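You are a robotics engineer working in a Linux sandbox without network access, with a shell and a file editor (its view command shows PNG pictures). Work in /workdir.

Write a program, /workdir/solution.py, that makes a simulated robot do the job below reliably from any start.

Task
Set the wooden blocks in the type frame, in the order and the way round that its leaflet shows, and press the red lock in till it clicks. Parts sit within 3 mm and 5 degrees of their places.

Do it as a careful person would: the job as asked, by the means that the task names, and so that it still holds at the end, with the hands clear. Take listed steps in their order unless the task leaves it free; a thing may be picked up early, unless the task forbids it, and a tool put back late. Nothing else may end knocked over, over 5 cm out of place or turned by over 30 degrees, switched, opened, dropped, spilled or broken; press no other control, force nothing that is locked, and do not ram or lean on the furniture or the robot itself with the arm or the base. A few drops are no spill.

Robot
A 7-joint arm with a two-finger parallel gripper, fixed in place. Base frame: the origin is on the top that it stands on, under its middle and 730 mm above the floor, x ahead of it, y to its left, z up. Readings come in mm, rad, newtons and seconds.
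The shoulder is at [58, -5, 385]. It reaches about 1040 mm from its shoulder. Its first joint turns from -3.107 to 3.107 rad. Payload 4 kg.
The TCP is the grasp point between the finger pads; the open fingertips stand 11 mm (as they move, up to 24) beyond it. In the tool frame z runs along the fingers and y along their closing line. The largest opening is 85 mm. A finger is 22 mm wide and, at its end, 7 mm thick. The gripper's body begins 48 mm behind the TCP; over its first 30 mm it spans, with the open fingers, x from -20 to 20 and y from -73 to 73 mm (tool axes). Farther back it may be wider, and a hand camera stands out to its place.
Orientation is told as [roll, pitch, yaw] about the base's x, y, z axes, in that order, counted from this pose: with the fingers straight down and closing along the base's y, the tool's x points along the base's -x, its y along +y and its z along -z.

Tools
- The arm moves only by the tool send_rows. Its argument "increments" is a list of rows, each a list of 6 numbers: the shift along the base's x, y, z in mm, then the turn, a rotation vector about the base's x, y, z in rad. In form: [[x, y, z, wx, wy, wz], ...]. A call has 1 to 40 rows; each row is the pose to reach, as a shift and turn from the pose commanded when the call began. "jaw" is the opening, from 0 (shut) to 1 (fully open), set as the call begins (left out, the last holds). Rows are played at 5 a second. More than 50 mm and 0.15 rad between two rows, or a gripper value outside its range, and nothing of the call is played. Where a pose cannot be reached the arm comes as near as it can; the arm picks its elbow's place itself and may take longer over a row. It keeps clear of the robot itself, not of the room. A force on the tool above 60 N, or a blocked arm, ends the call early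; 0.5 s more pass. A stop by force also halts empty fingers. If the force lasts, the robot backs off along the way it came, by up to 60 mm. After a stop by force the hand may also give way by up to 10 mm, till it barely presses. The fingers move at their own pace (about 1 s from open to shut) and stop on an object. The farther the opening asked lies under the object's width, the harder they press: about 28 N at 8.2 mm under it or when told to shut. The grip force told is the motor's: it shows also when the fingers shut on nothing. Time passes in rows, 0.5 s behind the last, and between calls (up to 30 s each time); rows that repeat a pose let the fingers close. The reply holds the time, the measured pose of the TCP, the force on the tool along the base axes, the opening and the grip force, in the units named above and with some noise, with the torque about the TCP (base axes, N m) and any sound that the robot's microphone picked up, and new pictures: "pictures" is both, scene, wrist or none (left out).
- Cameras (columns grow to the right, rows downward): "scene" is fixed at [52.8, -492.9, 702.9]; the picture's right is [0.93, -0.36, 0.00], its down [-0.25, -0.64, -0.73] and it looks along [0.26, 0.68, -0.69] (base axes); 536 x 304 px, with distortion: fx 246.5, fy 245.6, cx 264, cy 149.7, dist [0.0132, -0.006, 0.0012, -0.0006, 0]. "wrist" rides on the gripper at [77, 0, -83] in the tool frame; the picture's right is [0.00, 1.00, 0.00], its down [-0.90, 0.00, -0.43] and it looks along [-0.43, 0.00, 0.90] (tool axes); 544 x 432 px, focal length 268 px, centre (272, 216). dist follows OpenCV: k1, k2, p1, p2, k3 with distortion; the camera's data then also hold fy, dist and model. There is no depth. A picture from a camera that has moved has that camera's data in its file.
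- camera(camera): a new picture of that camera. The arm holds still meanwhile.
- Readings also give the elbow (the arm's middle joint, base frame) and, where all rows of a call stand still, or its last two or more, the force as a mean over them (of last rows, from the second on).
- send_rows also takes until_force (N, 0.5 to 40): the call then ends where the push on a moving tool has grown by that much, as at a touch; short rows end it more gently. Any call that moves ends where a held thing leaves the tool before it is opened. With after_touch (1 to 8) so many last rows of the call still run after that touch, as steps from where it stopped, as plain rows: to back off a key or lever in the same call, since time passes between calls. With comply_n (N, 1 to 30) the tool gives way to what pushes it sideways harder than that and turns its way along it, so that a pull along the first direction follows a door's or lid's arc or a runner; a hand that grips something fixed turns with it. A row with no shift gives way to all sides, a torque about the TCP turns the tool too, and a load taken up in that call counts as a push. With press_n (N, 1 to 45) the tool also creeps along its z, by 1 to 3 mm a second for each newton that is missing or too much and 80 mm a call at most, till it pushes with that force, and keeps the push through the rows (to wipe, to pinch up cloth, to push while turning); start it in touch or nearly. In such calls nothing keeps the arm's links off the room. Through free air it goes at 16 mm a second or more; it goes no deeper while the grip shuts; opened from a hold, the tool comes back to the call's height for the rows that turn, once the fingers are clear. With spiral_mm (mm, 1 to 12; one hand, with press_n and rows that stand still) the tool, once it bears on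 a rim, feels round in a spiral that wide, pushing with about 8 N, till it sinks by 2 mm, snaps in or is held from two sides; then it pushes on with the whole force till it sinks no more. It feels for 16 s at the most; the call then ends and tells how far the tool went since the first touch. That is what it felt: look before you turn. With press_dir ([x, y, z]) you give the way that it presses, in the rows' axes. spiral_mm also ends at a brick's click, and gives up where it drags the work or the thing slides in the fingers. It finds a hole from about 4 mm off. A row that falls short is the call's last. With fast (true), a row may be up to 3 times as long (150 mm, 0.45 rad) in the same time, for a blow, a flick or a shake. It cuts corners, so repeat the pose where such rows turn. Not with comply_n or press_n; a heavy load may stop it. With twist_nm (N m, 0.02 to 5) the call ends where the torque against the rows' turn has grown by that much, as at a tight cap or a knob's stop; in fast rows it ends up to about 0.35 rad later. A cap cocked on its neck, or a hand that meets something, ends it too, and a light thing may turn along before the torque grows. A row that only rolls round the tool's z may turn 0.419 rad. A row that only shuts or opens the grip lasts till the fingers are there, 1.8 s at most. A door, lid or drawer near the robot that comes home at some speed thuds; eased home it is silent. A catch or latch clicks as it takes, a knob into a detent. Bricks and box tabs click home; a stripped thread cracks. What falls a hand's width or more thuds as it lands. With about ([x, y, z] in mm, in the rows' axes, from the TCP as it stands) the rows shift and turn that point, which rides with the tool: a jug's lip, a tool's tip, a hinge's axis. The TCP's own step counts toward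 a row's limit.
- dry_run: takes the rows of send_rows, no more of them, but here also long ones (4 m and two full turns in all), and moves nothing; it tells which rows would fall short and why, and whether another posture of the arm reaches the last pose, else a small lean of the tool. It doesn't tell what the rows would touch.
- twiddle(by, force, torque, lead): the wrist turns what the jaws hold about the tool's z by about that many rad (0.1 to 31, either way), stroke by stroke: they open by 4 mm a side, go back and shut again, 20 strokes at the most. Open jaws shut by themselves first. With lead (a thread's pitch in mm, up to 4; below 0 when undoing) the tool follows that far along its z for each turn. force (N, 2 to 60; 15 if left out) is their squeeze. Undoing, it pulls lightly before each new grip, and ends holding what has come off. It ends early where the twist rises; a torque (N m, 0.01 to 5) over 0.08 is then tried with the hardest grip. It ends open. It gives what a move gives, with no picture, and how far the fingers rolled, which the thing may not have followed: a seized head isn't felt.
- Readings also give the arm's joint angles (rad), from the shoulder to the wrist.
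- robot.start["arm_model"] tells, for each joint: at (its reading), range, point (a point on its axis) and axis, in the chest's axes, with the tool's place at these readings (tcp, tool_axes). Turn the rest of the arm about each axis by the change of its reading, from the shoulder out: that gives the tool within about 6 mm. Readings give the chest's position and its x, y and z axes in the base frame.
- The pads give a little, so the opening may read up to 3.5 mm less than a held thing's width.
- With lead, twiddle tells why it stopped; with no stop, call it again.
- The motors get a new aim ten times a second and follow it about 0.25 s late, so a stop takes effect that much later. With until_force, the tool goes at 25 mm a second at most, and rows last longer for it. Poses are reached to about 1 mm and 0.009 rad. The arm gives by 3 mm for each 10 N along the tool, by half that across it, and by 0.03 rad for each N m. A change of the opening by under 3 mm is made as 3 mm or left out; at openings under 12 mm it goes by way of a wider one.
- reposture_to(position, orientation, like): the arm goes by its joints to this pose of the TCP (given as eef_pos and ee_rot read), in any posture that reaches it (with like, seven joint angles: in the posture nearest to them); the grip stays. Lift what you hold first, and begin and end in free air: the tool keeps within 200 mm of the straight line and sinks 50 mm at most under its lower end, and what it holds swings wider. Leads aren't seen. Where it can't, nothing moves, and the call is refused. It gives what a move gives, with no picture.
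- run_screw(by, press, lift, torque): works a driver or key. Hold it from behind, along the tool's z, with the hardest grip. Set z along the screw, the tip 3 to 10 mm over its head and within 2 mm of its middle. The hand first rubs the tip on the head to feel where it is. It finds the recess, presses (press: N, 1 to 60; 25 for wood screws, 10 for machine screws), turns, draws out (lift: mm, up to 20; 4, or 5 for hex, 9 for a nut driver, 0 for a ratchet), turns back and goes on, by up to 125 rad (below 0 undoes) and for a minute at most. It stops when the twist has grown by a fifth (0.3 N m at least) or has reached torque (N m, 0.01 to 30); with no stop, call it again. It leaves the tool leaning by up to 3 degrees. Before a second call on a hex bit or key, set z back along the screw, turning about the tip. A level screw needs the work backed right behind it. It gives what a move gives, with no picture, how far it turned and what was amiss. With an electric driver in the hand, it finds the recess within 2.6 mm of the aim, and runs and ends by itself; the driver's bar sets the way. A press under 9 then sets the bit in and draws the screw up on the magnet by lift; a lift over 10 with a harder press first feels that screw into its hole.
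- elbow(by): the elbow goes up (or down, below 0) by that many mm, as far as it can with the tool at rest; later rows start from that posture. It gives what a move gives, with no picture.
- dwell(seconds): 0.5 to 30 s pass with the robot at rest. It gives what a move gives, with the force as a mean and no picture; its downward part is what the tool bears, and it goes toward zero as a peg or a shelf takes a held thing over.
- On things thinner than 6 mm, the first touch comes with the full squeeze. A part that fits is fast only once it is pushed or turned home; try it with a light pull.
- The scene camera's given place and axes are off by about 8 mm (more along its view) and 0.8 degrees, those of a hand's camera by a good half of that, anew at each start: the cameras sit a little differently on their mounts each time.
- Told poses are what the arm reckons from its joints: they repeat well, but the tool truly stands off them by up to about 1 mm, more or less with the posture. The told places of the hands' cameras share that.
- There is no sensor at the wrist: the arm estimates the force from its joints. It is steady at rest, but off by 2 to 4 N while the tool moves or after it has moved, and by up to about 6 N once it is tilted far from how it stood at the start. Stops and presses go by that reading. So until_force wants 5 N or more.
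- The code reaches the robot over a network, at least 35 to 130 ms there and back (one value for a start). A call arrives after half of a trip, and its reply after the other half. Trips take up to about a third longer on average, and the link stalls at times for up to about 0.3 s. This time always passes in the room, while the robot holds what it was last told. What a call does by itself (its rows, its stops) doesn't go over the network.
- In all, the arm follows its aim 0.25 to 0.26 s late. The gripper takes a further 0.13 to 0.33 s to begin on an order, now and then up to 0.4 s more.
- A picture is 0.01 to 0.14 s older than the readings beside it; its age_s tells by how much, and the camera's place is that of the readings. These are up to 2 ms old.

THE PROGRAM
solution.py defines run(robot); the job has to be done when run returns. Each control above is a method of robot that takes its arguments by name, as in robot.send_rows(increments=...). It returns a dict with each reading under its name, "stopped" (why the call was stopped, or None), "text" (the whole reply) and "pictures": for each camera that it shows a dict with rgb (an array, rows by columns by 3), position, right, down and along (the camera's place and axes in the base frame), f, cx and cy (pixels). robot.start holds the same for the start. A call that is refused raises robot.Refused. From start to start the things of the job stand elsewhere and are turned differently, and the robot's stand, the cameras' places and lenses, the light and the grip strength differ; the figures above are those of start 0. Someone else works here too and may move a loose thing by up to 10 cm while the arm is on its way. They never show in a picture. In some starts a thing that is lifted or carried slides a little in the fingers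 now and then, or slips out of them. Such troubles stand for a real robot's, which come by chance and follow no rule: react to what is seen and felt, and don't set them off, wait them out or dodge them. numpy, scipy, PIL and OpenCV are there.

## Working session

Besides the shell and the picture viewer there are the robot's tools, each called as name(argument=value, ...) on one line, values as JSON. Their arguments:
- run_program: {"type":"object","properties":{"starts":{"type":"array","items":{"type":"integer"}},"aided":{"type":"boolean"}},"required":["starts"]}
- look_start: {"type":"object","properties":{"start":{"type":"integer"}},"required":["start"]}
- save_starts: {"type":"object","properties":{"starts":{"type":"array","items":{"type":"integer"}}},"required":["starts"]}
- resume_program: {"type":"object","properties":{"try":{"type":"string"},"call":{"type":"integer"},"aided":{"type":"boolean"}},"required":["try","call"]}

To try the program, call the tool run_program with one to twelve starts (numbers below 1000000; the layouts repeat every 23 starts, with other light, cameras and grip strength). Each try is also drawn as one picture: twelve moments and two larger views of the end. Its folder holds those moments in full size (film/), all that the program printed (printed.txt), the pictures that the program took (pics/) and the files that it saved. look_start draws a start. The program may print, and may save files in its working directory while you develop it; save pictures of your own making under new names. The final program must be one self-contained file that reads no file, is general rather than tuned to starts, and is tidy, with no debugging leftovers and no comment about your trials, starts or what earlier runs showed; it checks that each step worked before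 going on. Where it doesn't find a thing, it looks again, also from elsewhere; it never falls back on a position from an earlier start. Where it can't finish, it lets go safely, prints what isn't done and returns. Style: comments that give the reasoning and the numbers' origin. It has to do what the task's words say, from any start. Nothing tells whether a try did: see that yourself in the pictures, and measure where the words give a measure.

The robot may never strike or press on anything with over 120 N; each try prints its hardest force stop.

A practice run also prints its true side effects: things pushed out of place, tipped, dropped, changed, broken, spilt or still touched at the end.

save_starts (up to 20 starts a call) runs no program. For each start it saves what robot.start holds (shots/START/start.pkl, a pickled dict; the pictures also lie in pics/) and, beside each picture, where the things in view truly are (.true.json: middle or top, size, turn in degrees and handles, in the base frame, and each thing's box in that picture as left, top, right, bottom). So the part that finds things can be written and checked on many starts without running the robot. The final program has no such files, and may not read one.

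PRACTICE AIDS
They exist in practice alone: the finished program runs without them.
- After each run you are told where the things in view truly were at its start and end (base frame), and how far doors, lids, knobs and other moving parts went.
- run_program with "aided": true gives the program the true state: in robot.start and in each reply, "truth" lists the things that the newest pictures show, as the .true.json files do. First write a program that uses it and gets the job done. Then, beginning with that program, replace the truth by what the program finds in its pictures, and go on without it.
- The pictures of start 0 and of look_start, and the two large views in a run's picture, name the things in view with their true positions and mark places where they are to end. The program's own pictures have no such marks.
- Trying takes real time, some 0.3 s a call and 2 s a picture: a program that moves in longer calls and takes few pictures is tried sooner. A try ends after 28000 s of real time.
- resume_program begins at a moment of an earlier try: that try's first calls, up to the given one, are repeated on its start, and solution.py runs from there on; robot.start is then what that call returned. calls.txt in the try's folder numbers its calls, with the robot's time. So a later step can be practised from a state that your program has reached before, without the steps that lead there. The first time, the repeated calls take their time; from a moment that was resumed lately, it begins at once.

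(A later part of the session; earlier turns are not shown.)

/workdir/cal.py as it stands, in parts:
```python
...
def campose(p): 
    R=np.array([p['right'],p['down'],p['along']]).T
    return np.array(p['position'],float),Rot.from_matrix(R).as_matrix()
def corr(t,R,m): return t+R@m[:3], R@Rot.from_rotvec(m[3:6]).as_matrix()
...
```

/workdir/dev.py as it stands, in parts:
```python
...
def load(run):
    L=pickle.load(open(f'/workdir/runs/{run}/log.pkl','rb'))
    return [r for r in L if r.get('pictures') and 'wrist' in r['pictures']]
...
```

```bash
cd /workdir; grep -E "^(GO|[A-Z]{4})" runs/006_start1/printed.txt | sed -e 's/ ik \[[^]]*\]//' -e 's/stop None.*//' | cut -c1-170 | head -48; python3 - <<'EOF'
exec(open('/workdir/dev.py').read())
L=load('006_start1')
ims=[r['pictures']['wrist']['rgb'][:,:,::-1].copy() for r in L[:3]]
cv2.imwrite('tmp/a.png',np.hstack(ims[:3]))
EOF
```

```text
GO [485.2 248.4 386.5] err [ 0.1 -0.6  0.3] [ 0.002 -0.002  0.   ] q [0.421, 0.463, -0.168, 1.326, 0.077, 1.358, 2.553] F [1.9, -0.1, 0.1] w 85.3 0.0 
POST [0.31 0.09 0.   1.85 0.   1.2  0.47] 0.6810204591320757
GO [363.9 131.  100. ] err [-0.7  0.   0.2] [-0.0007  0.0035  0.0006] q [0.391, 0.667, -0.016, 2.244, 0.04, 0.236, 0.342] F [-0.1, -1.5, 1.1] w 85.3 0.0 
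ZERO
GO [363.9 131.  100. ] err [-0.5  0.1  0.4] [-0.0007  0.0035 -0.0014] q [0.389, 0.665, -0.017, 2.244, 0.04, 0.234, 0.342] F [-0.1, -1.4, 1.1] w 85.3 0.0 
GO [363.9 131.  100. ] err [-0.5  0.1  0.3] [-0.0007  0.0035  0.0006] q [0.389, 0.665, -0.017, 2.244, 0.04, 0.234, 0.342] F [-0.3, -1.6, 1.1] w 85.3 0.0 
GO [363.9 131.  100. ] err [-0.5  0.1  0.4] [-0.0007  0.0035 -0.0014] q [0.389, 0.665, -0.017, 2.244, 0.04, 0.234, 0.342] F [-0.2, -1.5, 1.1] w 85.3 0.0 
GO [363.9 131.  100. ] err [-0.5  0.1  0.4] [-0.0007  0.0035 -0.0014] q [0.389, 0.665, -0.017, 2.244, 0.04, 0.234, 0.342] F [-0.3, -1.5, 1.0] w 85.3 0.0 
GO [363.9 131.  100. ] err [-0.5  0.1  0.4] [-0.0007  0.0035 -0.0014] q [0.389, 0.665, -0.017, 2.244, 0.04, 0.234, 0.342] F [-0.2, -1.6, 1.1] w 85.3 0.1 
SMALL y
GO [363.9 131.  100. ] err [-0.5  0.1  0.4] [-0.0007  0.0035 -0.0014] q [0.389, 0.665, -0.017, 2.244, 0.04, 0.234, 0.342] F [-0.3, -1.5, 1.1] w 85.3 0.1 
GO [363.9 131.2 100. ] err [-0.5 -0.1  0.4] [-0.0007  0.0035  0.0006] q [0.389, 0.665, -0.017, 2.244, 0.04, 0.234, 0.342] F [-0.2, -1.4, 1.0] w 85.3 0.0 
GO [363.9 131.4 100. ] err [0.3 0.3 0.5] [ 0.      0.0028 -0.0014] q [0.391, 0.667, -0.017, 2.241, 0.04, 0.237, 0.34] F [0.3, -1.7, 0.6] w 85.3 0.1 
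GO [363.9 131.6 100. ] err [ 0.1 -0.1  0.4] [-0.0007  0.0035 -0.0014] q [0.391, 0.667, -0.017, 2.243, 0.04, 0.237, 0.34] F [0.4, -1.6, 0.7] w 85.3 0.1 
GO [363.9 131.8 100. ] err [ 0.2 -0.3  0.4] [-0.0007  0.0035 -0.0014] q [0.391, 0.667, -0.017, 2.243, 0.04, 0.237, 0.34] F [0.4, -1.8, 0.6] w 85.3 0.0 
GO [363.9 132.  100. ] err [ 0.2 -0.5  0.4] [-0.0007  0.0035 -0.0014] q [0.391, 0.667, -0.017, 2.243, 0.04, 0.237, 0.34] F [0.3, -1.7, 0.6] w 85.3 0.0 
GO [363.9 132.2 100. ] err [-0.6  0.3  0.3] [-0.0007  0.0035 -0.0014] q [0.394, 0.667, -0.016, 2.244, 0.04, 0.236, 0.339] F [0.1, -1.1, -0.3] w 85.3 0.1 
GO [363.9 132.4 100. ] err [-0.5  0.1  0.3] [-0.0007  0.0035 -0.0014] q [0.394, 0.667, -0.016, 2.243, 0.04, 0.236, 0.339] F [0.0, -1.2, -0.5] w 85.3 0.0 
GO [363.9 132.6 100. ] err [-0.5 -0.1  0.3] [-0.0007  0.0035 -0.0014] q [0.394, 0.667, -0.016, 2.243, 0.04, 0.236, 0.339] F [0.0, -1.1, -0.4] w 85.3 0.1 
GO [363.9 132.8 100. ] err [0.4 0.3 0.5] [-0.0007  0.0035 -0.0014] q [0.396, 0.667, -0.016, 2.241, 0.038, 0.237, 0.339] F [0.1, -1.2, -1.3] w 85.3 0.1 
SMALL rot
GO [363.9 131.  100. ] err [0.2 0.  0.2] [-0.0007  0.0035  0.0006] q [0.389, 0.667, -0.017, 2.243, 0.042, 0.236, 0.342] F [0.4, 0.2, -0.4] w 85.3 0.1 
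GO [363.9 131.  100. ] err [0.3 0.  0.3] [-0.0007  0.0035 -0.0014] q [0.389, 0.667, -0.017, 2.243, 0.042, 0.236, 0.342] F [0.5, 0.3, -0.4] w 85.3 0.1 
GO [363.9 131.  100. ] err [0.3 0.  0.2] [-0.0007  0.0035 -0.0034] q [0.389, 0.667, -0.017, 2.243, 0.042, 0.236, 0.342] F [0.6, 0.2, -0.5] w 85.3 0.1 
GO [363.9 131.  100. ] err [0.3 0.  0.2] [-0.0014  0.0042  0.0026] q [0.387, 0.667, -0.019, 2.243, 0.045, 0.236, 0.347] F [1.2, 0.9, -0.3] w 85.3 0.0 
GO [363.9 131.  100. ] err [0.3 0.  0.2] [-0.0014  0.0042  0.0006] q [0.387, 0.667, -0.017, 2.243, 0.045, 0.236, 0.347] F [1.1, 0.9, -0.3] w 85.3 0.1 
GO [363.9 131.  100. ] err [0.3 0.  0.2] [-0.0015  0.0042 -0.0014] q [0.387, 0.667, -0.017, 2.243, 0.045, 0.236, 0.347] F [1.2, 0.9, -0.4] w 85.3 0.0 
GO [363.9 131.  100. ] err [0.3 0.  0.2] [-0.0015  0.0042 -0.0034] q [0.387, 0.667, -0.017, 2.243, 0.045, 0.236, 0.347] F [1.2, 0.8, -0.2] w 85.3 0.1 
GO [363.9 131.  100. ] err [0.3 0.  0.2] [-0.0015  0.0042 -0.0054] q [0.387, 0.667, -0.017, 2.243, 0.045, 0.236, 0.347] F [1.2, 0.9, -0.3] w 85.3 0.1 
DOWN
GO [363.9 131.  100. ] err [0.3 0.  0.2] [-0.0014  0.0028 -0.0014] q [0.389, 0.667, -0.017, 2.243, 0.042, 0.236, 0.342] F [1.6, 1.2, 1.2] w 85.3 0.0 
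GO [363.9 131.   97. ] err [ 0.3  0.  -0.2] [-0.0014  0.0028  0.0006] q [0.389, 0.675, -0.016, 2.244, 0.042, 0.225, 0.342] F [1.3, 0.9, 0.3] w 85.3 0.1 
GO [363.9 131.   94. ] err [ 0.5 -0.1  0.1] [-0.0014  0.0028  0.0006] q [0.391, 0.686, -0.016, 2.244, 0.042, 0.216, 0.34] F [0.5, -0.8, 1.8] w 85.3 0.1 
GO [363.9 131.   91. ] err [0.  0.  0.2] [-0.0014  0.0028 -0.0014] q [0.391, 0.693, -0.014, 2.244, 0.042, 0.208, 0.34] F [0.1, 0.1, 1.6] w 85.3 0.0 
GO [363.9 131.   88. ] err [ 0.1 -0.2  0.1] [-0.0014  0.0028  0.0006] q [0.391, 0.702, -0.014, 2.246, 0.044, 0.197, 0.34] F [0.9, 0.4, 0.8] w 85.3 0.0 
GO [363.9 131.   85. ] err [ 0.2 -0.1  0.1] [-0.0014  0.0028  0.0006] q [0.391, 0.712, -0.014, 2.246, 0.044, 0.187, 0.34] F [0.2, -1.3, 0.8] w 85.3 0.1 
GO [363.9 131.   82. ] err [ 0.2 -0.2 -0.2] [-0.0014  0.0028  0.0006] q [0.393, 0.721, -0.012, 2.246, 0.044, 0.178, 0.34] F [1.0, -1.3, 1.5] w 85.3 0.1 
GO [363.9 131.   79. ] err [ 0.1 -0.2 -0.4] [-0.0014  0.0028  0.0006] q [0.393, 0.73, -0.012, 2.246, 0.044, 0.169, 0.339] F [0.9, -1.1, 0.5] w 85.3 0.1 
HOLD
GO [363.9 131.  100. ] err [-0.4 -0.2 -0.2] [-0.0014  0.0028  0.0006] q [0.389, 0.667, -0.017, 2.244, 0.044, 0.234, 0.339] F [1.0, -0.4, 0.1] w 85.3 0.0 
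GO [363.9 131.   90. ] err [ 0.2 -0.2  0.4] [-0.0014  0.0028 -0.0014] q [0.391, 0.696, -0.016, 2.246, 0.045, 0.202, 0.339] F [1.5, -0.9, 1.1] w 85.3 0.0 
GO [363.9 131.   80. ] err [0.  0.1 0.2] [-0.0014  0.0028  0.0006] q [0.393, 0.726, -0.012, 2.246, 0.045, 0.171, 0.337] F [-0.5, -0.7, 0.1] w 85.3 0.1 
GO [363.9 131.   70. ] err [-0.1 -0.2 -0.2] [-0.0014  0.0028 -0.0014] q [0.394, 0.757, -0.01, 2.246, 0.047, 0.141, 0.337] F [1.1, -0.2, -0.4] w 85.3 0.0 
PICK
GO [460.3  82.8  90. ] err [0.  0.  0.1] [-0.0022  0.002   0.0005] q [0.435, 0.777, 0.332, 1.998, -0.539, 0.456, -0.424] F [0.9, 0.1, 0.6] w 64.4 0.0 
GO [460.3  82.8  33. ] err [0.  0.2 0.2] [-0.0022  0.002   0.0015] q [0.36, 0.906, 0.223, 1.99, -0.597, 0.312, -0.37] F [-0.3, -1.5, 0.0] w 64.4 0.1 
GO [460.3  82.8  33. ] err [-0.1  0.3  0.3] [-0.0022  0.002   0.0015] q [0.36, 0.906, 0.223, 1.991, -0.597, 0.311, -0.368] F [-0.2, -1.7, 0.1] w 0.0 33.4 
GO [460.3  82.8  80. ] err [-0.3 -0.1  0.1] [-0.0022  0.002   0.0015] q [0.417, 0.798, 0.309, 2.002, -0.548, 0.424, -0.414] F [0.3, -1.5, -1.8] w 0.0 33.9 
```

View /workdir/tmp/a.png

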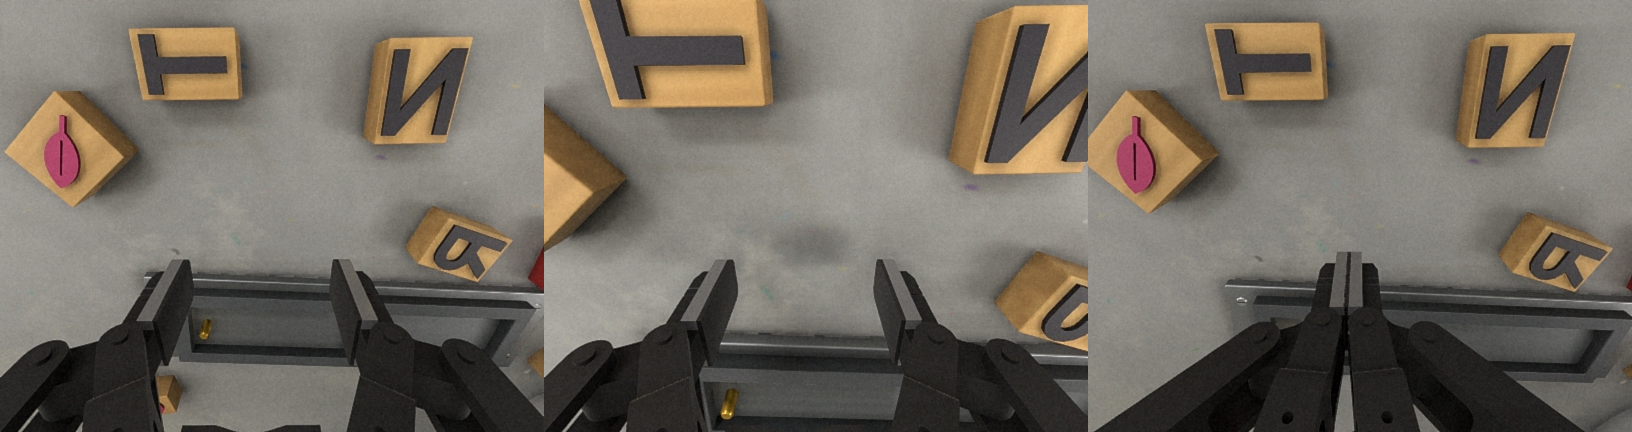

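```bash
mkdir -p /workdir/src; cd /workdir/src; cat > a_model.py <<'EOF'
"""Set the wood type in its frame as the leaflet shows, and press the red lock home.

The leaflet reads "set mirror-wise, from the left": drop, T, N, I, R, P, leaf, all
upright when the frame's brass pin is on the right, and last the lock, onto the pin.

The program finds the frame, calibrates the hand camera on it, and then takes part
after part: look, grip by the two ends, measure how it sits in the fingers, lower it
into the channel by feel, slide it up to its neighbour, look again.  A part that can't
go straight in (out of the wrist's range, hemmed in, tumbled) is first set down afresh.

Lengths are mm, angles rad, forces N.  A pose is a 4 x 4 matrix in the base frame.
"""
import itertools

import cv2
import numpy as np
from scipy.spatial.transform import Rotation

# ---------------------------------------------------------------- poses

X, Y, Z = np.eye(3)


def pose(shift=(0, 0, 0), turn=(0, 0, 0)):
    """The pose with this shift and this rotation vector."""
    T = np.eye(4)
    T[:3, :3] = cv2.Rodrigues(np.array(turn, float))[0]
    T[:3, 3] = shift
    return T


def flat(x, y, z, yaw):
    return pose((x, y, z), (0, 0, yaw))


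def inverse(T):
    out = np.eye(4)
    out[:3, :3] = T[:3, :3].T
    out[:3, 3] = -T[:3, 3] @ T[:3, :3]
    return out


def apply(T, points):
    return np.asarray(points, float) @ T[:3, :3].T + T[:3, 3]


def shifted(T, by):
    out = T.copy()
    out[:3, 3] += by
    return out


def turn_of(T):
    return Rotation.from_matrix(T[:3, :3]).as_rotvec()


def yaw_of(T):
    return np.arctan2(T[1, 0], T[0, 0])


def tilt_of(T):
    return np.arccos(np.clip(T[2, 2], -1, 1))


def wrap(angle):
    return (angle + np.pi) % (2 * np.pi) - np.pi


def gap(A, B):
    """Distance and angle between two poses."""
    return np.linalg.norm(A[:3, 3] - B[:3, 3]), np.linalg.norm(turn_of(inverse(A) @ B))


def unit(v):
    return v / (np.linalg.norm(v, axis=-1, keepdims=True) + 1e-12)


CUBE = np.array(list(itertools.product((-1, 1), repeat=3)), float)


class Box:
    """A cuboid between two corners given in the axes of a pose."""

    def __init__(self, T, low, high):
        self.pose = T @ pose(np.add(low, high) / 2)
        self.into = inverse(self.pose)
        self.half = np.subtract(high, low) / 2

    def distance(self, points):
        """Signed distance of points from the surface, below 0 inside."""
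        d = np.abs(apply(self.into, points)) - self.half
        return np.linalg.norm(np.maximum(d, 0), axis=-1) + np.minimum(d.max(-1), 0)

    def hides(self, eye, points):
        """Which points lie behind the box, seen from the eye (slab test)."""
        start = apply(self.into, eye)
        way = apply(self.into, points) - start + 1e-9
        a, b = (-self.half - start) / way, (self.half - start) / way
        enter, leave = np.minimum(a, b).max(1), np.maximum(a, b).min(1)
        return (enter < leave) & (enter < 0.99) & (leave > 0)


# ---------------------------------------------------------------- the things of the job
# Sizes are those of the things themselves: outlines measured in calibrated hand-camera
# pictures, heights by touch.  A part's origin is its middle; x runs along the row
# toward the pin, y toward the top of the letter, z out of the printing face.

LENGTH, BODY, RELIEF = 50.0, 21.0, 2.3
NEUTRAL, WOOD, RUDDY, UNKNOWN = range(4)        # colour classes; ruddy is pink or red


def arc(x, y, radius, start, end, n=7):
    a = np.radians(np.linspace(start, end, n))
    return list(zip(x + radius * np.cos(a), y + radius * np.sin(a)))


def along_outline(outline, spacing):
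    """Points on a closed polygon's sides, clear of its corners, and the sides' directions."""
    points, ways = [], []
    for a, b in zip(outline, np.roll(outline, -1, axis=0)):
        n = max(1, int(np.linalg.norm(b - a) / spacing))
        points += [a + (b - a) * (i + 1) / (n + 1) for i in range(n)]
        ways += [unit(b - a)] * n
    return np.array(points), np.array(ways)


class Part:
    """A block or the lock.  The glyph is its outline (anticlockwise), then any hole (clockwise)."""

    def __init__(self, name, width, glyph=(), ink=NEUTRAL, colour=WOOD, either_way=False):
        self.name, self.width, self.ink, self.colour = name, width, ink, colour
        self.either_way = either_way            # the same after half a turn
        self.half = np.array([width, LENGTH, BODY]) / 2
        self.corners = CUBE * self.half
        self.glyph = [np.c_[g, np.full(len(g), BODY / 2)] for g in glyph]

    def box(self, T):
        return Box(T, -self.half, self.half + (RELIEF if self.glyph else 0) * Z)

    def edges(self, eye):
        """Points and directions of the edges seen from the eye (in the part's axes)."""
        points, ways = [], []
        steps = np.linspace(-0.8, 0.8, 11)[:, None]
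        for axis, s, t in itertools.product(range(3), (-1, 1), (-1, 1)):
            way, a, b = np.roll(np.eye(3), -axis, axis=0) * [[1], [s], [t]]
            middle = (a + b) * self.half
            low, high = sorted(unit(eye - middle) @ n for n in (a, b))
            # A face seen at a grazing angle has two edges too close to tell apart.
            if high > 0.15 and not 0 < low < 0.15:
                points.append(middle + steps * way * self.half)
                ways.append(np.tile(way, (len(steps), 1)))
        if unit(eye)[2] > 0.3:
            for outline in self.glyph:
                p, w = along_outline(outline, 3.0)
                # The relief's walls are inked: where they show, the ink ends at their foot.
                p[np.sum(np.cross(w, Z) * (eye - p), axis=1) < 0, 2] += RELIEF
                points.append(p)
                ways.append(w)
        return np.vstack(points), np.vstack(ways), None


BLOCKS = [
    Part("drop", 27, [[(0, 19)] + arc(0, -8, 9.6, 159, 381, 10)], ink=RUDDY),
    Part("T", 31, [[(13, 20), (-13, 20), (-13, 12.5), (-3.75, 12.5), (-3.75, -20), (3.75, -20),
                    (3.75, 12.5), (13, 12.5)]]),
    Part("N", 40, [[(17.5, 20), (10.3, 20), (-10, -7.2), (-10, 20), (-17.5, 20), (-17.5, -20),
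                    (-10.3, -20), (10, 7.2), (10, -20), (17.5, -20)]], either_way=True),
    Part("I", 19, [[(3.75, 20), (-3.75, 20), (-3.75, -20), (3.75, -20)]], either_way=True),
    Part("R", 37, [[(16, 20)] + arc(-3.5, 7.5, 12.5, 90, 264)
                   + [(-15.2, -20), (-7.2, -20), (2.8, -5), (8.5, -5), (8.5, -20), (16, -20)],
                   [(8.5, 2.5)] + arc(-3.5, 7.5, 5, 270, 90, 5) + [(8.5, 12.5)]]),
    Part("P", 34, [[(14.5, 20)] + arc(-2, 7.5, 12.5, 90, 270) + [(7, -5), (7, -20), (14.5, -20)],
                   [(7, 2.5)] + arc(-2, 7.5, 5, 270, 90, 5) + [(7, 12.5)]]),
    Part("leaf", 44, [[(-10.5, 17.6), (-12.4, 10.5), (-11.9, 4.3), (-9.3, -2), (-4.6, -7),
                       (1, -10.5), (6.3, -11.6), (10.8, -19.3), (12.8, -17.7), (8.4, -9.5),
                       (9.4, -2.6), (8.3, 3.7), (5.4, 9.3), (0.4, 14.3), (-5.3, 17.1)]], ink=RUDDY),
]
LOCK = Part("lock", 24, colour=RUDDY, either_way=True)
PARTS = BLOCKS + [LOCK]

# The frame: origin on the bench under its middle, x toward the pin, y toward the leaflet.
FLOOR, RIM = 8.0, 18.0                          # heights of the channel's floor and of its rim
INNER, OUTER, PLATE = (129.4, 25.5), (141.4, 37.5), (163.4, 43.5)       # half sizes
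PIN_X, PIN_TOP = 117.0, 21.0


class FrameShape:
    """The frame's edges, with the way the brightness steps across each."""

    @staticmethod
    def edges(eye):
        points, ways, brighter = [], [], []
        for (a, b), facing in ((INNER, -1), (OUTER, 1)):
            p, w = along_outline(np.array([(a, b, RIM), (-a, b, RIM), (-a, -b, RIM), (a, -b, RIM)]),
                                 4.0)
            normal = np.cross(w, Z) * facing
            slant = np.sum(unit(eye - p) * normal, axis=1)
            # The rim's top is darker than the plate, and its walls are darker still.  A wall
            # under 4 pixels wide (of 268 to the radian) can't be told from the top's edge.
            wide = slant * (RIM - FLOOR) / np.linalg.norm(eye - p, axis=1) > 4 / 268
            for chosen, drop, sign in ((slant < 0, 0, 1), (wide, 0, -1), (wide, RIM - FLOOR, 1)):
                points.append(p[chosen] - drop * Z)
                ways.append(w[chosen])
                brighter.append(normal[chosen] * sign)
        return np.vstack(points), np.vstack(ways), np.vstack(brighter)

    @staticmethod
    def rims(T):
        (a, b), (c, d) = INNER, OUTER
        return [Box(T, (-c, b, 0), (c, d, RIM)), Box(T, (-c, -d, 0), (c, -b, RIM)),
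                Box(T, (a, -d, 0), (c, d, RIM)), Box(T, (-c, -d, 0), (-a, d, RIM))]


# ---------------------------------------------------------------- the hand

FINGER = 11.0                                   # half a finger's width
CAMERA = np.array([77.0, 0.0, -83.0])


def tip_reach(opening):
    """How far the fingertips stand beyond the TCP: they swing on an arc (felt on the bench)."""
    return np.interp(opening, (0, 17, 34, 51, 68, 85), (24.0, 24.3, 23.1, 21.0, 17.0, 11.0))


def finger_hulls(opening):
    """Corners of the convex pieces of both fingers and the palm, in tool axes."""
    h, tip = opening / 2, tip_reach(opening)
    pieces = [[(FINGER, h, h + 7.5, tip), (FINGER, h, h + 7.5, tip - 39)],        # pad
              [(7.5, h + 7, h + 12, tip - 6), (8, h + 7, h + 19, tip - 36)],      # its back
              [(19, h - 3, h + 22, tip - 38), (20, 5, max(h + 31, 68), -52),      # links
               (20, 0, 73, -78)]]
    return [np.array([(sx * x, side * y, z) for x, y0, y1, z in piece
                      for sx in (-1, 1) for y in (y0, y1)])
            for piece in pieces for side in (-1, 1)]

EOF
cat > b_vision.py <<'EOF'

# ---------------------------------------------------------------- pictures

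def sample(image, uv, how=cv2.INTER_LINEAR, outside=0):
    """The image at pixel positions given as an array (rows, columns, 2)."""
    return cv2.remap(image, uv.astype(np.float32), None, how, borderValue=outside)


def fill(image, polygons, value):
    cv2.fillPoly(image, [np.round(p * 16).astype(np.int32) for p in polygons], value, shift=4)


def hull(uv):
    return cv2.convexHull(uv.astype(np.float32))[:, 0]


def colour_classes(rgb):
    """Sort pixels into neutral, wood and ruddy by their ratios of red to green and to blue."""
    log = np.log(cv2.GaussianBlur(rgb, (0, 0), 0.6) + 12)
    rb, rg = log[..., 0] - log[..., 2], log[..., 0] - log[..., 1]
    # The bench is grey, so the pale pixels tell this camera's colour cast.
    pale = (np.abs(rb) < 0.35) & (np.abs(rg) < 0.2) & (log[..., 1] >= np.median(log[..., 1]))
    if pale.any():
        rb, rg = rb - np.median(rb[pale]), rg - np.median(rg[pale])
    # Log ratios (rb, rg) are about: wood (0.75, 0.22), pink (0.5, 1.0), red (1.2, 1.1).
    # The limits lie near half way from grey, where a blurred edge has its middle.
    classes = np.full(rb.shape, NEUTRAL, np.uint8)
    classes[rb > 0.33] = WOOD
    classes[(rg > 0.25) & (rg > 0.2 + 0.4 * rb)] = RUDDY
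    return classes


class View:
    """A picture and where it was taken from."""

    def __init__(self, picture, mount=np.eye(4), tool=None, opening=None):
        axes = np.array([picture[k] for k in ("right", "down", "along")], float).T
        self.told = pose(picture["position"], Rotation.from_matrix(axes).as_rotvec())
        self.pose = self.told @ mount
        self.focal = np.array([picture["f"], picture.get("fy", picture["f"])])
        self.centre = np.array([picture["cx"], picture["cy"]]) - 0.5    # to pixel middles
        self.k1 = picture["dist"][0] if "dist" in picture else 0.0      # the other terms are tiny
        self.rgb = np.asarray(picture["rgb"], np.float32)
        self.grey = np.log(self.rgb.mean(axis=2) + 12)
        self.open = np.zeros(self.grey.shape, np.uint8)                 # 1 where the room shows
        self.open[3:-3, 3:-3] = 1
        if tool is not None:
            for corners in finger_hulls(opening):
                fill(self.open, [hull(self.project(apply(tool, corners)))], 0)
            self.open = cv2.erode(self.open, np.ones((5, 5), np.uint8))
        self.classes = np.where(self.open, colour_classes(self.rgb), UNKNOWN).astype(np.uint8)

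    @property
    def eye(self):
        return self.pose[:3, 3]

    def project(self, points, camera=None):
        """Pixels of points; those behind the camera fall far outside the picture."""
        camera = self.pose if camera is None else camera
        p = (points - camera[:3, 3]) @ camera[:3, :3]
        xy = np.clip(p[..., :2] / np.maximum(p[..., 2:], 1.0), -4, 4)
        xy = np.where(p[..., 2:] > 1.0, xy, 4.0)
        if self.k1:
            xy = xy * (1 + self.k1 * np.sum(xy ** 2, axis=-1, keepdims=True))
        return xy * self.focal + self.centre

    def on_level(self, uv, z):
        """Where a pixel's ray meets the level z (hand camera, which has no distortion)."""
        ray = self.pose[:3, :3] @ np.append((uv - self.centre) / self.focal, 1)
        return self.eye + ray * (z - self.eye[2]) / min(ray[2], -1e-3)

    def shows(self, points):
        return sample(self.open, self.project(points)[None], cv2.INTER_NEAREST)[0] > 0

    def from_above(self, T, xs, ys):
        """Log brightness and visibility on a grid in the plane z = 0 of a pose."""
        grid = np.stack(np.broadcast_arrays(xs[None, :], ys[:, None], 0.0), axis=-1)
        uv = self.project(apply(T, grid))
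        return sample(self.grey, uv), sample(self.open, uv, cv2.INTER_NEAREST)


# ---------------------------------------------------------------- fitting a shape to its edges

def find_edges(view, shape, T, reach, blockers=()):
    """Seek a shape's edges within reach pixels of where the pose T puts them.

    Gives the points found (in the shape's axes), their pixels, the edges' normals in the
    picture, and how many points should have been visible.
    """
    points, ways, brighter = shape.edges(apply(inverse(T), view.eye))
    world = apply(T, points)
    seen = view.shows(world)
    for box in blockers:
        seen &= ~box.hides(view.eye, world)
    if not seen.any():
        return np.zeros((0, 3)), np.zeros((0, 2)), np.zeros((0, 2)), 0
    points = points[seen]
    uv = view.project(world[seen])
    way = unit(view.project(apply(T, points + ways[seen])) - uv)
    normal = way[:, ::-1] * (-1, 1)
    steps = np.arange(-reach - 1, reach + 1.01, 0.5)
    line = uv[:, None] + steps[None, :, None] * normal[:, None]
    profile = sum(sample(view.rgb, line + side * way[:, None], cv2.INTER_CUBIC)
                  for side in (-1.2, 0, 1.2)) / 3
    slope = profile[:, 2:] - profile[:, :-2]
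    if brighter is None:
        slope = np.linalg.norm(slope, axis=2)
    else:
        toward = view.project(apply(T, points + brighter[seen])) - uv
        slope = slope.sum(axis=2) * np.sign(np.sum(toward * normal, axis=1))[:, None] / np.sqrt(3)
    before, here, after, steps = slope[:, :-2], slope[:, 1:-1], slope[:, 2:], steps[2:-2]
    # Peaks of 6 grey levels a pixel stand out from the grain; of those, near ones are preferred.
    merit = np.where((here >= before) & (here >= after) & (here > 6),
                     here * np.exp(-(steps / reach) ** 2), 0)
    at = np.arange(len(uv)), merit.argmax(axis=1)
    offset = steps[at[1]] + 0.25 * (before[at] - after[at]) / np.minimum(
        before[at] - 2 * here[at] + after[at], -1e-6)
    found = merit[at] > 0
    return points[found], (uv + offset[:, None] * normal)[found], normal[found], len(uv)


def solve(misfit, x, spread, scale):
    """One robust Gauss-Newton round for the pixel misfits; x is expected within +-spread of 0."""
    r = misfit(x)
    J = np.array([(misfit(x + 1e-5 * e) - r) / 1e-5 for e in np.eye(len(x))]).T
    prior, step = np.diag(1 / np.square(spread)), np.zeros(len(x))
    weight = np.ones(len(r))
    for _ in range(8):
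        step = -np.linalg.solve(J.T @ (J * weight[:, None]) + prior, J.T @ (weight * r) + prior @ x)
        weight = 1 / (1 + ((r + J @ step) / scale) ** 2)
    return x + step, r + J @ step


def fit_pose(views, shape, T, spread, blockers=(), reaches=(4, 3, 2, 1.5)):
    """Fit a pose to edges.  spread: how far it may shift along and turn about its own axes.

    Gives the pose and the share of the visible edge points that lie within a pixel of it.
    """
    x, support = np.zeros(6), 0.0
    for reach in reaches:
        found = [find_edges(v, shape, T @ pose(x[:3], x[3:]), reach, blockers) for v in views]
        if sum(len(f[0]) for f in found) < 15:
            return T, 0.0

        def misfit(x):
            moved = T @ pose(x[:3], x[3:])
            return np.concatenate([np.sum((v.project(apply(moved, p)) - uv) * n, axis=1)
                                   for v, (p, uv, n, _) in zip(views, found)])

        x, rest = solve(misfit, x, spread, reach / 4)
        support = np.sum(np.abs(rest) < 1) / sum(f[3] for f in found)
    return T @ pose(x[:3], x[3:]), support


def on_bench(shift, turn):
    """The spread of a thing that lies level at a known height."""
    return np.array([shift, shift, 0.01, 1e-4, 1e-4, turn])


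# ---------------------------------------------------------------- finding the frame

def spot_frame(view):
    """The likeliest place of the frame in one picture, and a score up to 1.

    Seen from above, the rim is a closed dark line with brighter ground on both sides.
    """
    pitch = 2.5
    axis = np.arange(-800, 801, pitch)
    grey, visible = view.from_above(pose((0, 0, RIM)), axis, axis)
    grey = np.where(visible, cv2.GaussianBlur(grey, (0, 0), 0.7), np.nan).astype(np.float32)
    # The frame has to lie where the arm can work in it.
    radius = np.hypot(axis[None, :], axis[:, None])
    long, short = (int(round((i + o) / 2 / pitch)) for i, o in zip(INNER, OUTER))
    middle = (len(axis) - 1) / 2
    best = (-1.0, None)
    for degrees in np.arange(0, 180, 2.5):
        spin = cv2.getRotationMatrix2D((middle, middle), degrees, 1)
        image = cv2.warpAffine(grey, spin, grey.shape, borderValue=np.nan)
        sides = []
        for across, apart, size in ((0, short, (2 * long, 1)), (1, long, (1, 2 * short))):
            flank = np.minimum(np.roll(image, 6, across), np.roll(image, -6, across))
            # Capped, so that a long faint line counts for more than a short black one.
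            line = cv2.blur(np.nan_to_num(np.clip((flank - image) / 0.2, -1, 1)), size)
            sides.append([np.roll(line, s * apart, across) for s in (-1, 1)])
        score = 0.7 * np.minimum(*sides[0]) + 0.15 * (sides[1][0] + sides[1][1])
        score[(radius < 200) | (radius > 650)] = -1
        row, column = np.unravel_index(score.argmax(), score.shape)
        if score[row, column] > best[0]:
            T = pose(turn=np.radians(degrees) * Z) @ pose((axis[column], axis[row], 0))
            best = (score[row, column], T)
    return best


def snap_frame(view, T, reach=12):
    """Slide the frame's outline over one picture to where its edges agree best."""
    points, ways, brighter = FrameShape.edges(apply(inverse(T), view.eye))
    seen = view.shows(apply(T, points))
    if seen.sum() < 30:
        return T
    points, brighter = points[seen], brighter[seen]
    across = unit(view.project(apply(T, points + brighter)) - view.project(apply(T, points)))
    grey = cv2.GaussianBlur(view.grey, (0, 0), 1.0)
    steps = np.arange(-reach, reach + 0.1)
    shifts = np.array([(x, y, 0) for x in steps for y in steps])
    best = (-np.inf, T)
    for yaw in np.arange(-0.04, 0.041, 0.01):
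        turned = apply(pose(turn=yaw * Z), points)
        uv = view.project(apply(T, turned[None] + shifts[:, None]))
        score = np.clip(sample(grey, uv + across) - sample(grey, uv - across), -0.2, 0.2).sum(axis=1)
        if score.max() > best[0]:
            best = (score.max(), T @ pose(shifts[score.argmax()], yaw * Z))
    return best[1]


def calibrate(views, frame):
    """Fit the camera's true seat on the hand, and the frame's pose, to views from several sides.

    Gives the correction to the told camera pose, the frame and the share of edges that fit.
    """
    x = np.zeros(9)
    # The seat is told to be off by about 5 mm and 0.5 degrees.
    spread = np.array([5, 5, 5, 0.01, 0.01, 0.01, 20, 20, 0.1])

    def unpack(x):
        return pose(x[:3], x[3:6]), frame @ flat(x[6], x[7], 0, x[8])

    for lap, reach in enumerate((3, 3, 3, 2, 2, 1.5, 1.5)):
        T = unpack(x)[1]
        # At first the views disagree by more than a rim's width, so each is matched alone.
        found = [find_edges(v, FrameShape, snap_frame(v, T) if lap < 2 else T, reach) for v in views]

        def misfit(x):
            mount, T = unpack(x)
            return np.concatenate([np.sum((v.project(apply(T, p), v.told @ mount) - uv) * n, axis=1)
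                                   for v, (p, uv, n, _) in zip(views, found)])

        x, rest = solve(misfit, x, spread, reach / 4)
        for v in views:
            v.pose = v.told @ unpack(x)[0]
    return *unpack(x), np.sum(np.abs(rest) < 1) / max(1, sum(f[3] for f in found))


def brass_at(views, point):
    """How much of a 4 mm patch round a point is yellow, as the mean over the views that show it."""
    patch = point + np.array([(x, y, 0) for x in (-2, 0, 2) for y in (-2, 0, 2)])
    shares = [np.mean(sample(v.classes, v.project(patch)[None], cv2.INTER_NEAREST) == WOOD)
              for v in views if v.shows(patch).all()]
    return np.mean(shares) if shares else 0.0


def find_leaflet(views, frame):
    """The middle of the leaflet's foot (x along it, y toward the wall), or None.

    It is a straight step from the grey bench up to white paper, 420 long, behind the frame.
    """
    pitch = 2.0
    xs, ys = np.arange(-500, 501, pitch), np.arange(90, 341, pitch)
    best = (0.0, None)
    for yaw in np.radians(np.arange(-24, 25, 1.5)):
        T = frame @ pose(turn=yaw * Z)
        total, count = 0, 0
        for view in views:
            grey, visible = view.from_above(T, xs, ys)
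            seen = visible[4:] & visible[:-4]
            total = total + np.clip((grey[4:] - grey[:-4]) / 0.25, -1, 1) * seen
            count = count + seen
        score = cv2.blur((total / np.maximum(count, 1)).astype(np.float32), (int(420 / pitch), 1),
                         borderType=cv2.BORDER_CONSTANT)
        row, column = np.unravel_index(score.argmax(), score.shape)
        if score[row, column] > best[0]:
            best = (score[row, column], T @ pose((xs[column], ys[row + 2], 0)))
    return best

EOF
cd /workdir; cat > t1.py <<'EOF'
import pickle,time
for f in ('a_model','b_vision'): exec(open(f'/workdir/src/{f}.py').read())
def tool_of(r):
    T=np.eye(4); T[:3,:3]=Rotation.from_euler('xyz',r['ee_rot']).as_matrix()@np.diag([-1.,1,-1]); T[:3,3]=r['eef_pos']; return T
ims=[]
for s in range(12):
    st=pickle.load(open(f'shots/{s}/start.pkl','rb'))
    row=[]
    for v in (View(st['pictures']['scene']),View(st['pictures']['wrist'],tool=tool_of(st),opening=st['width'])):
        t=time.time(); sc,T=spot_frame(v)
        print(s,round(float(sc),2),T[:2,3].round(),np.degrees(yaw_of(T)).round(),round(time.time()-t,1),end=' | ')
    print()
L=[r for r in pickle.load(open('runs/005_start1/log.pkl','rb')) if r['pictures']]
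x,_=pickle.load(open('tmp/cal1.pkl','rb'))
for r in L[:6]:
    v=View(r['pictures']['wrist'],pose(x[:3],x[3:6]),tool_of(r),r['width'])
    im=v.rgb[...,::-1].astype(np.uint8).copy(); im[v.open==0,2]+=60; ims.append(im)
cv2.imwrite('tmp/a.png',np.vstack([np.hstack(ims[:3]),np.hstack(ims[3:])]))
EOF
python3 t1.py
```

```text
0 0.39 [324.  83.] 45.0 1.3 | 0 0.25 [339.  95.] 45.0 1.3 | 
1 0.93 [346.  81.] 45.0 1.3 | 1 0.35 [357. 124.] 45.0 1.2 | 
2 0.63 [ 342. -232.] 0.0 1.2 | 2 0.35 [ 355. -220.] 0.0 1.2 | 
3 0.69 [320. 312.] 0.0 1.3 | 3 0.58 [328. 320.] 0.0 1.2 | 
4 0.37 [366.  58.] 45.0 1.2 | 4 0.23 [361.  67.] 45.0 1.1 | 
5 0.82 [369. 115.] 45.0 1.7 | 5 0.52 [368. 154.] 48.0 2.4 | 
6 0.79 [255. 305.] 90.0 2.5 | 6 0.52 [268. 298.] 90.0 2.4 | 
7 0.83 [402. 113.] 48.0 2.2 | 7 0.15 [274. 104.] 135.0 1.8 | 
8 0.56 [335. 320.] 0.0 1.6 | 8 0.48 [332. 310.] 0.0 1.7 | 
9 0.81 [322. 322.] 0.0 1.7 | 9 0.71 [328. 315.] 0.0 1.7 | 
10 0.77 [381.  44.] 42.0 1.8 | 10 0.59 [375.  85.] 45.0 1.9 | 
11 0.83 [392. 106.] 45.0 1.6 | 11 0.41 [401.  94.] 45.0 1.5 | 
```

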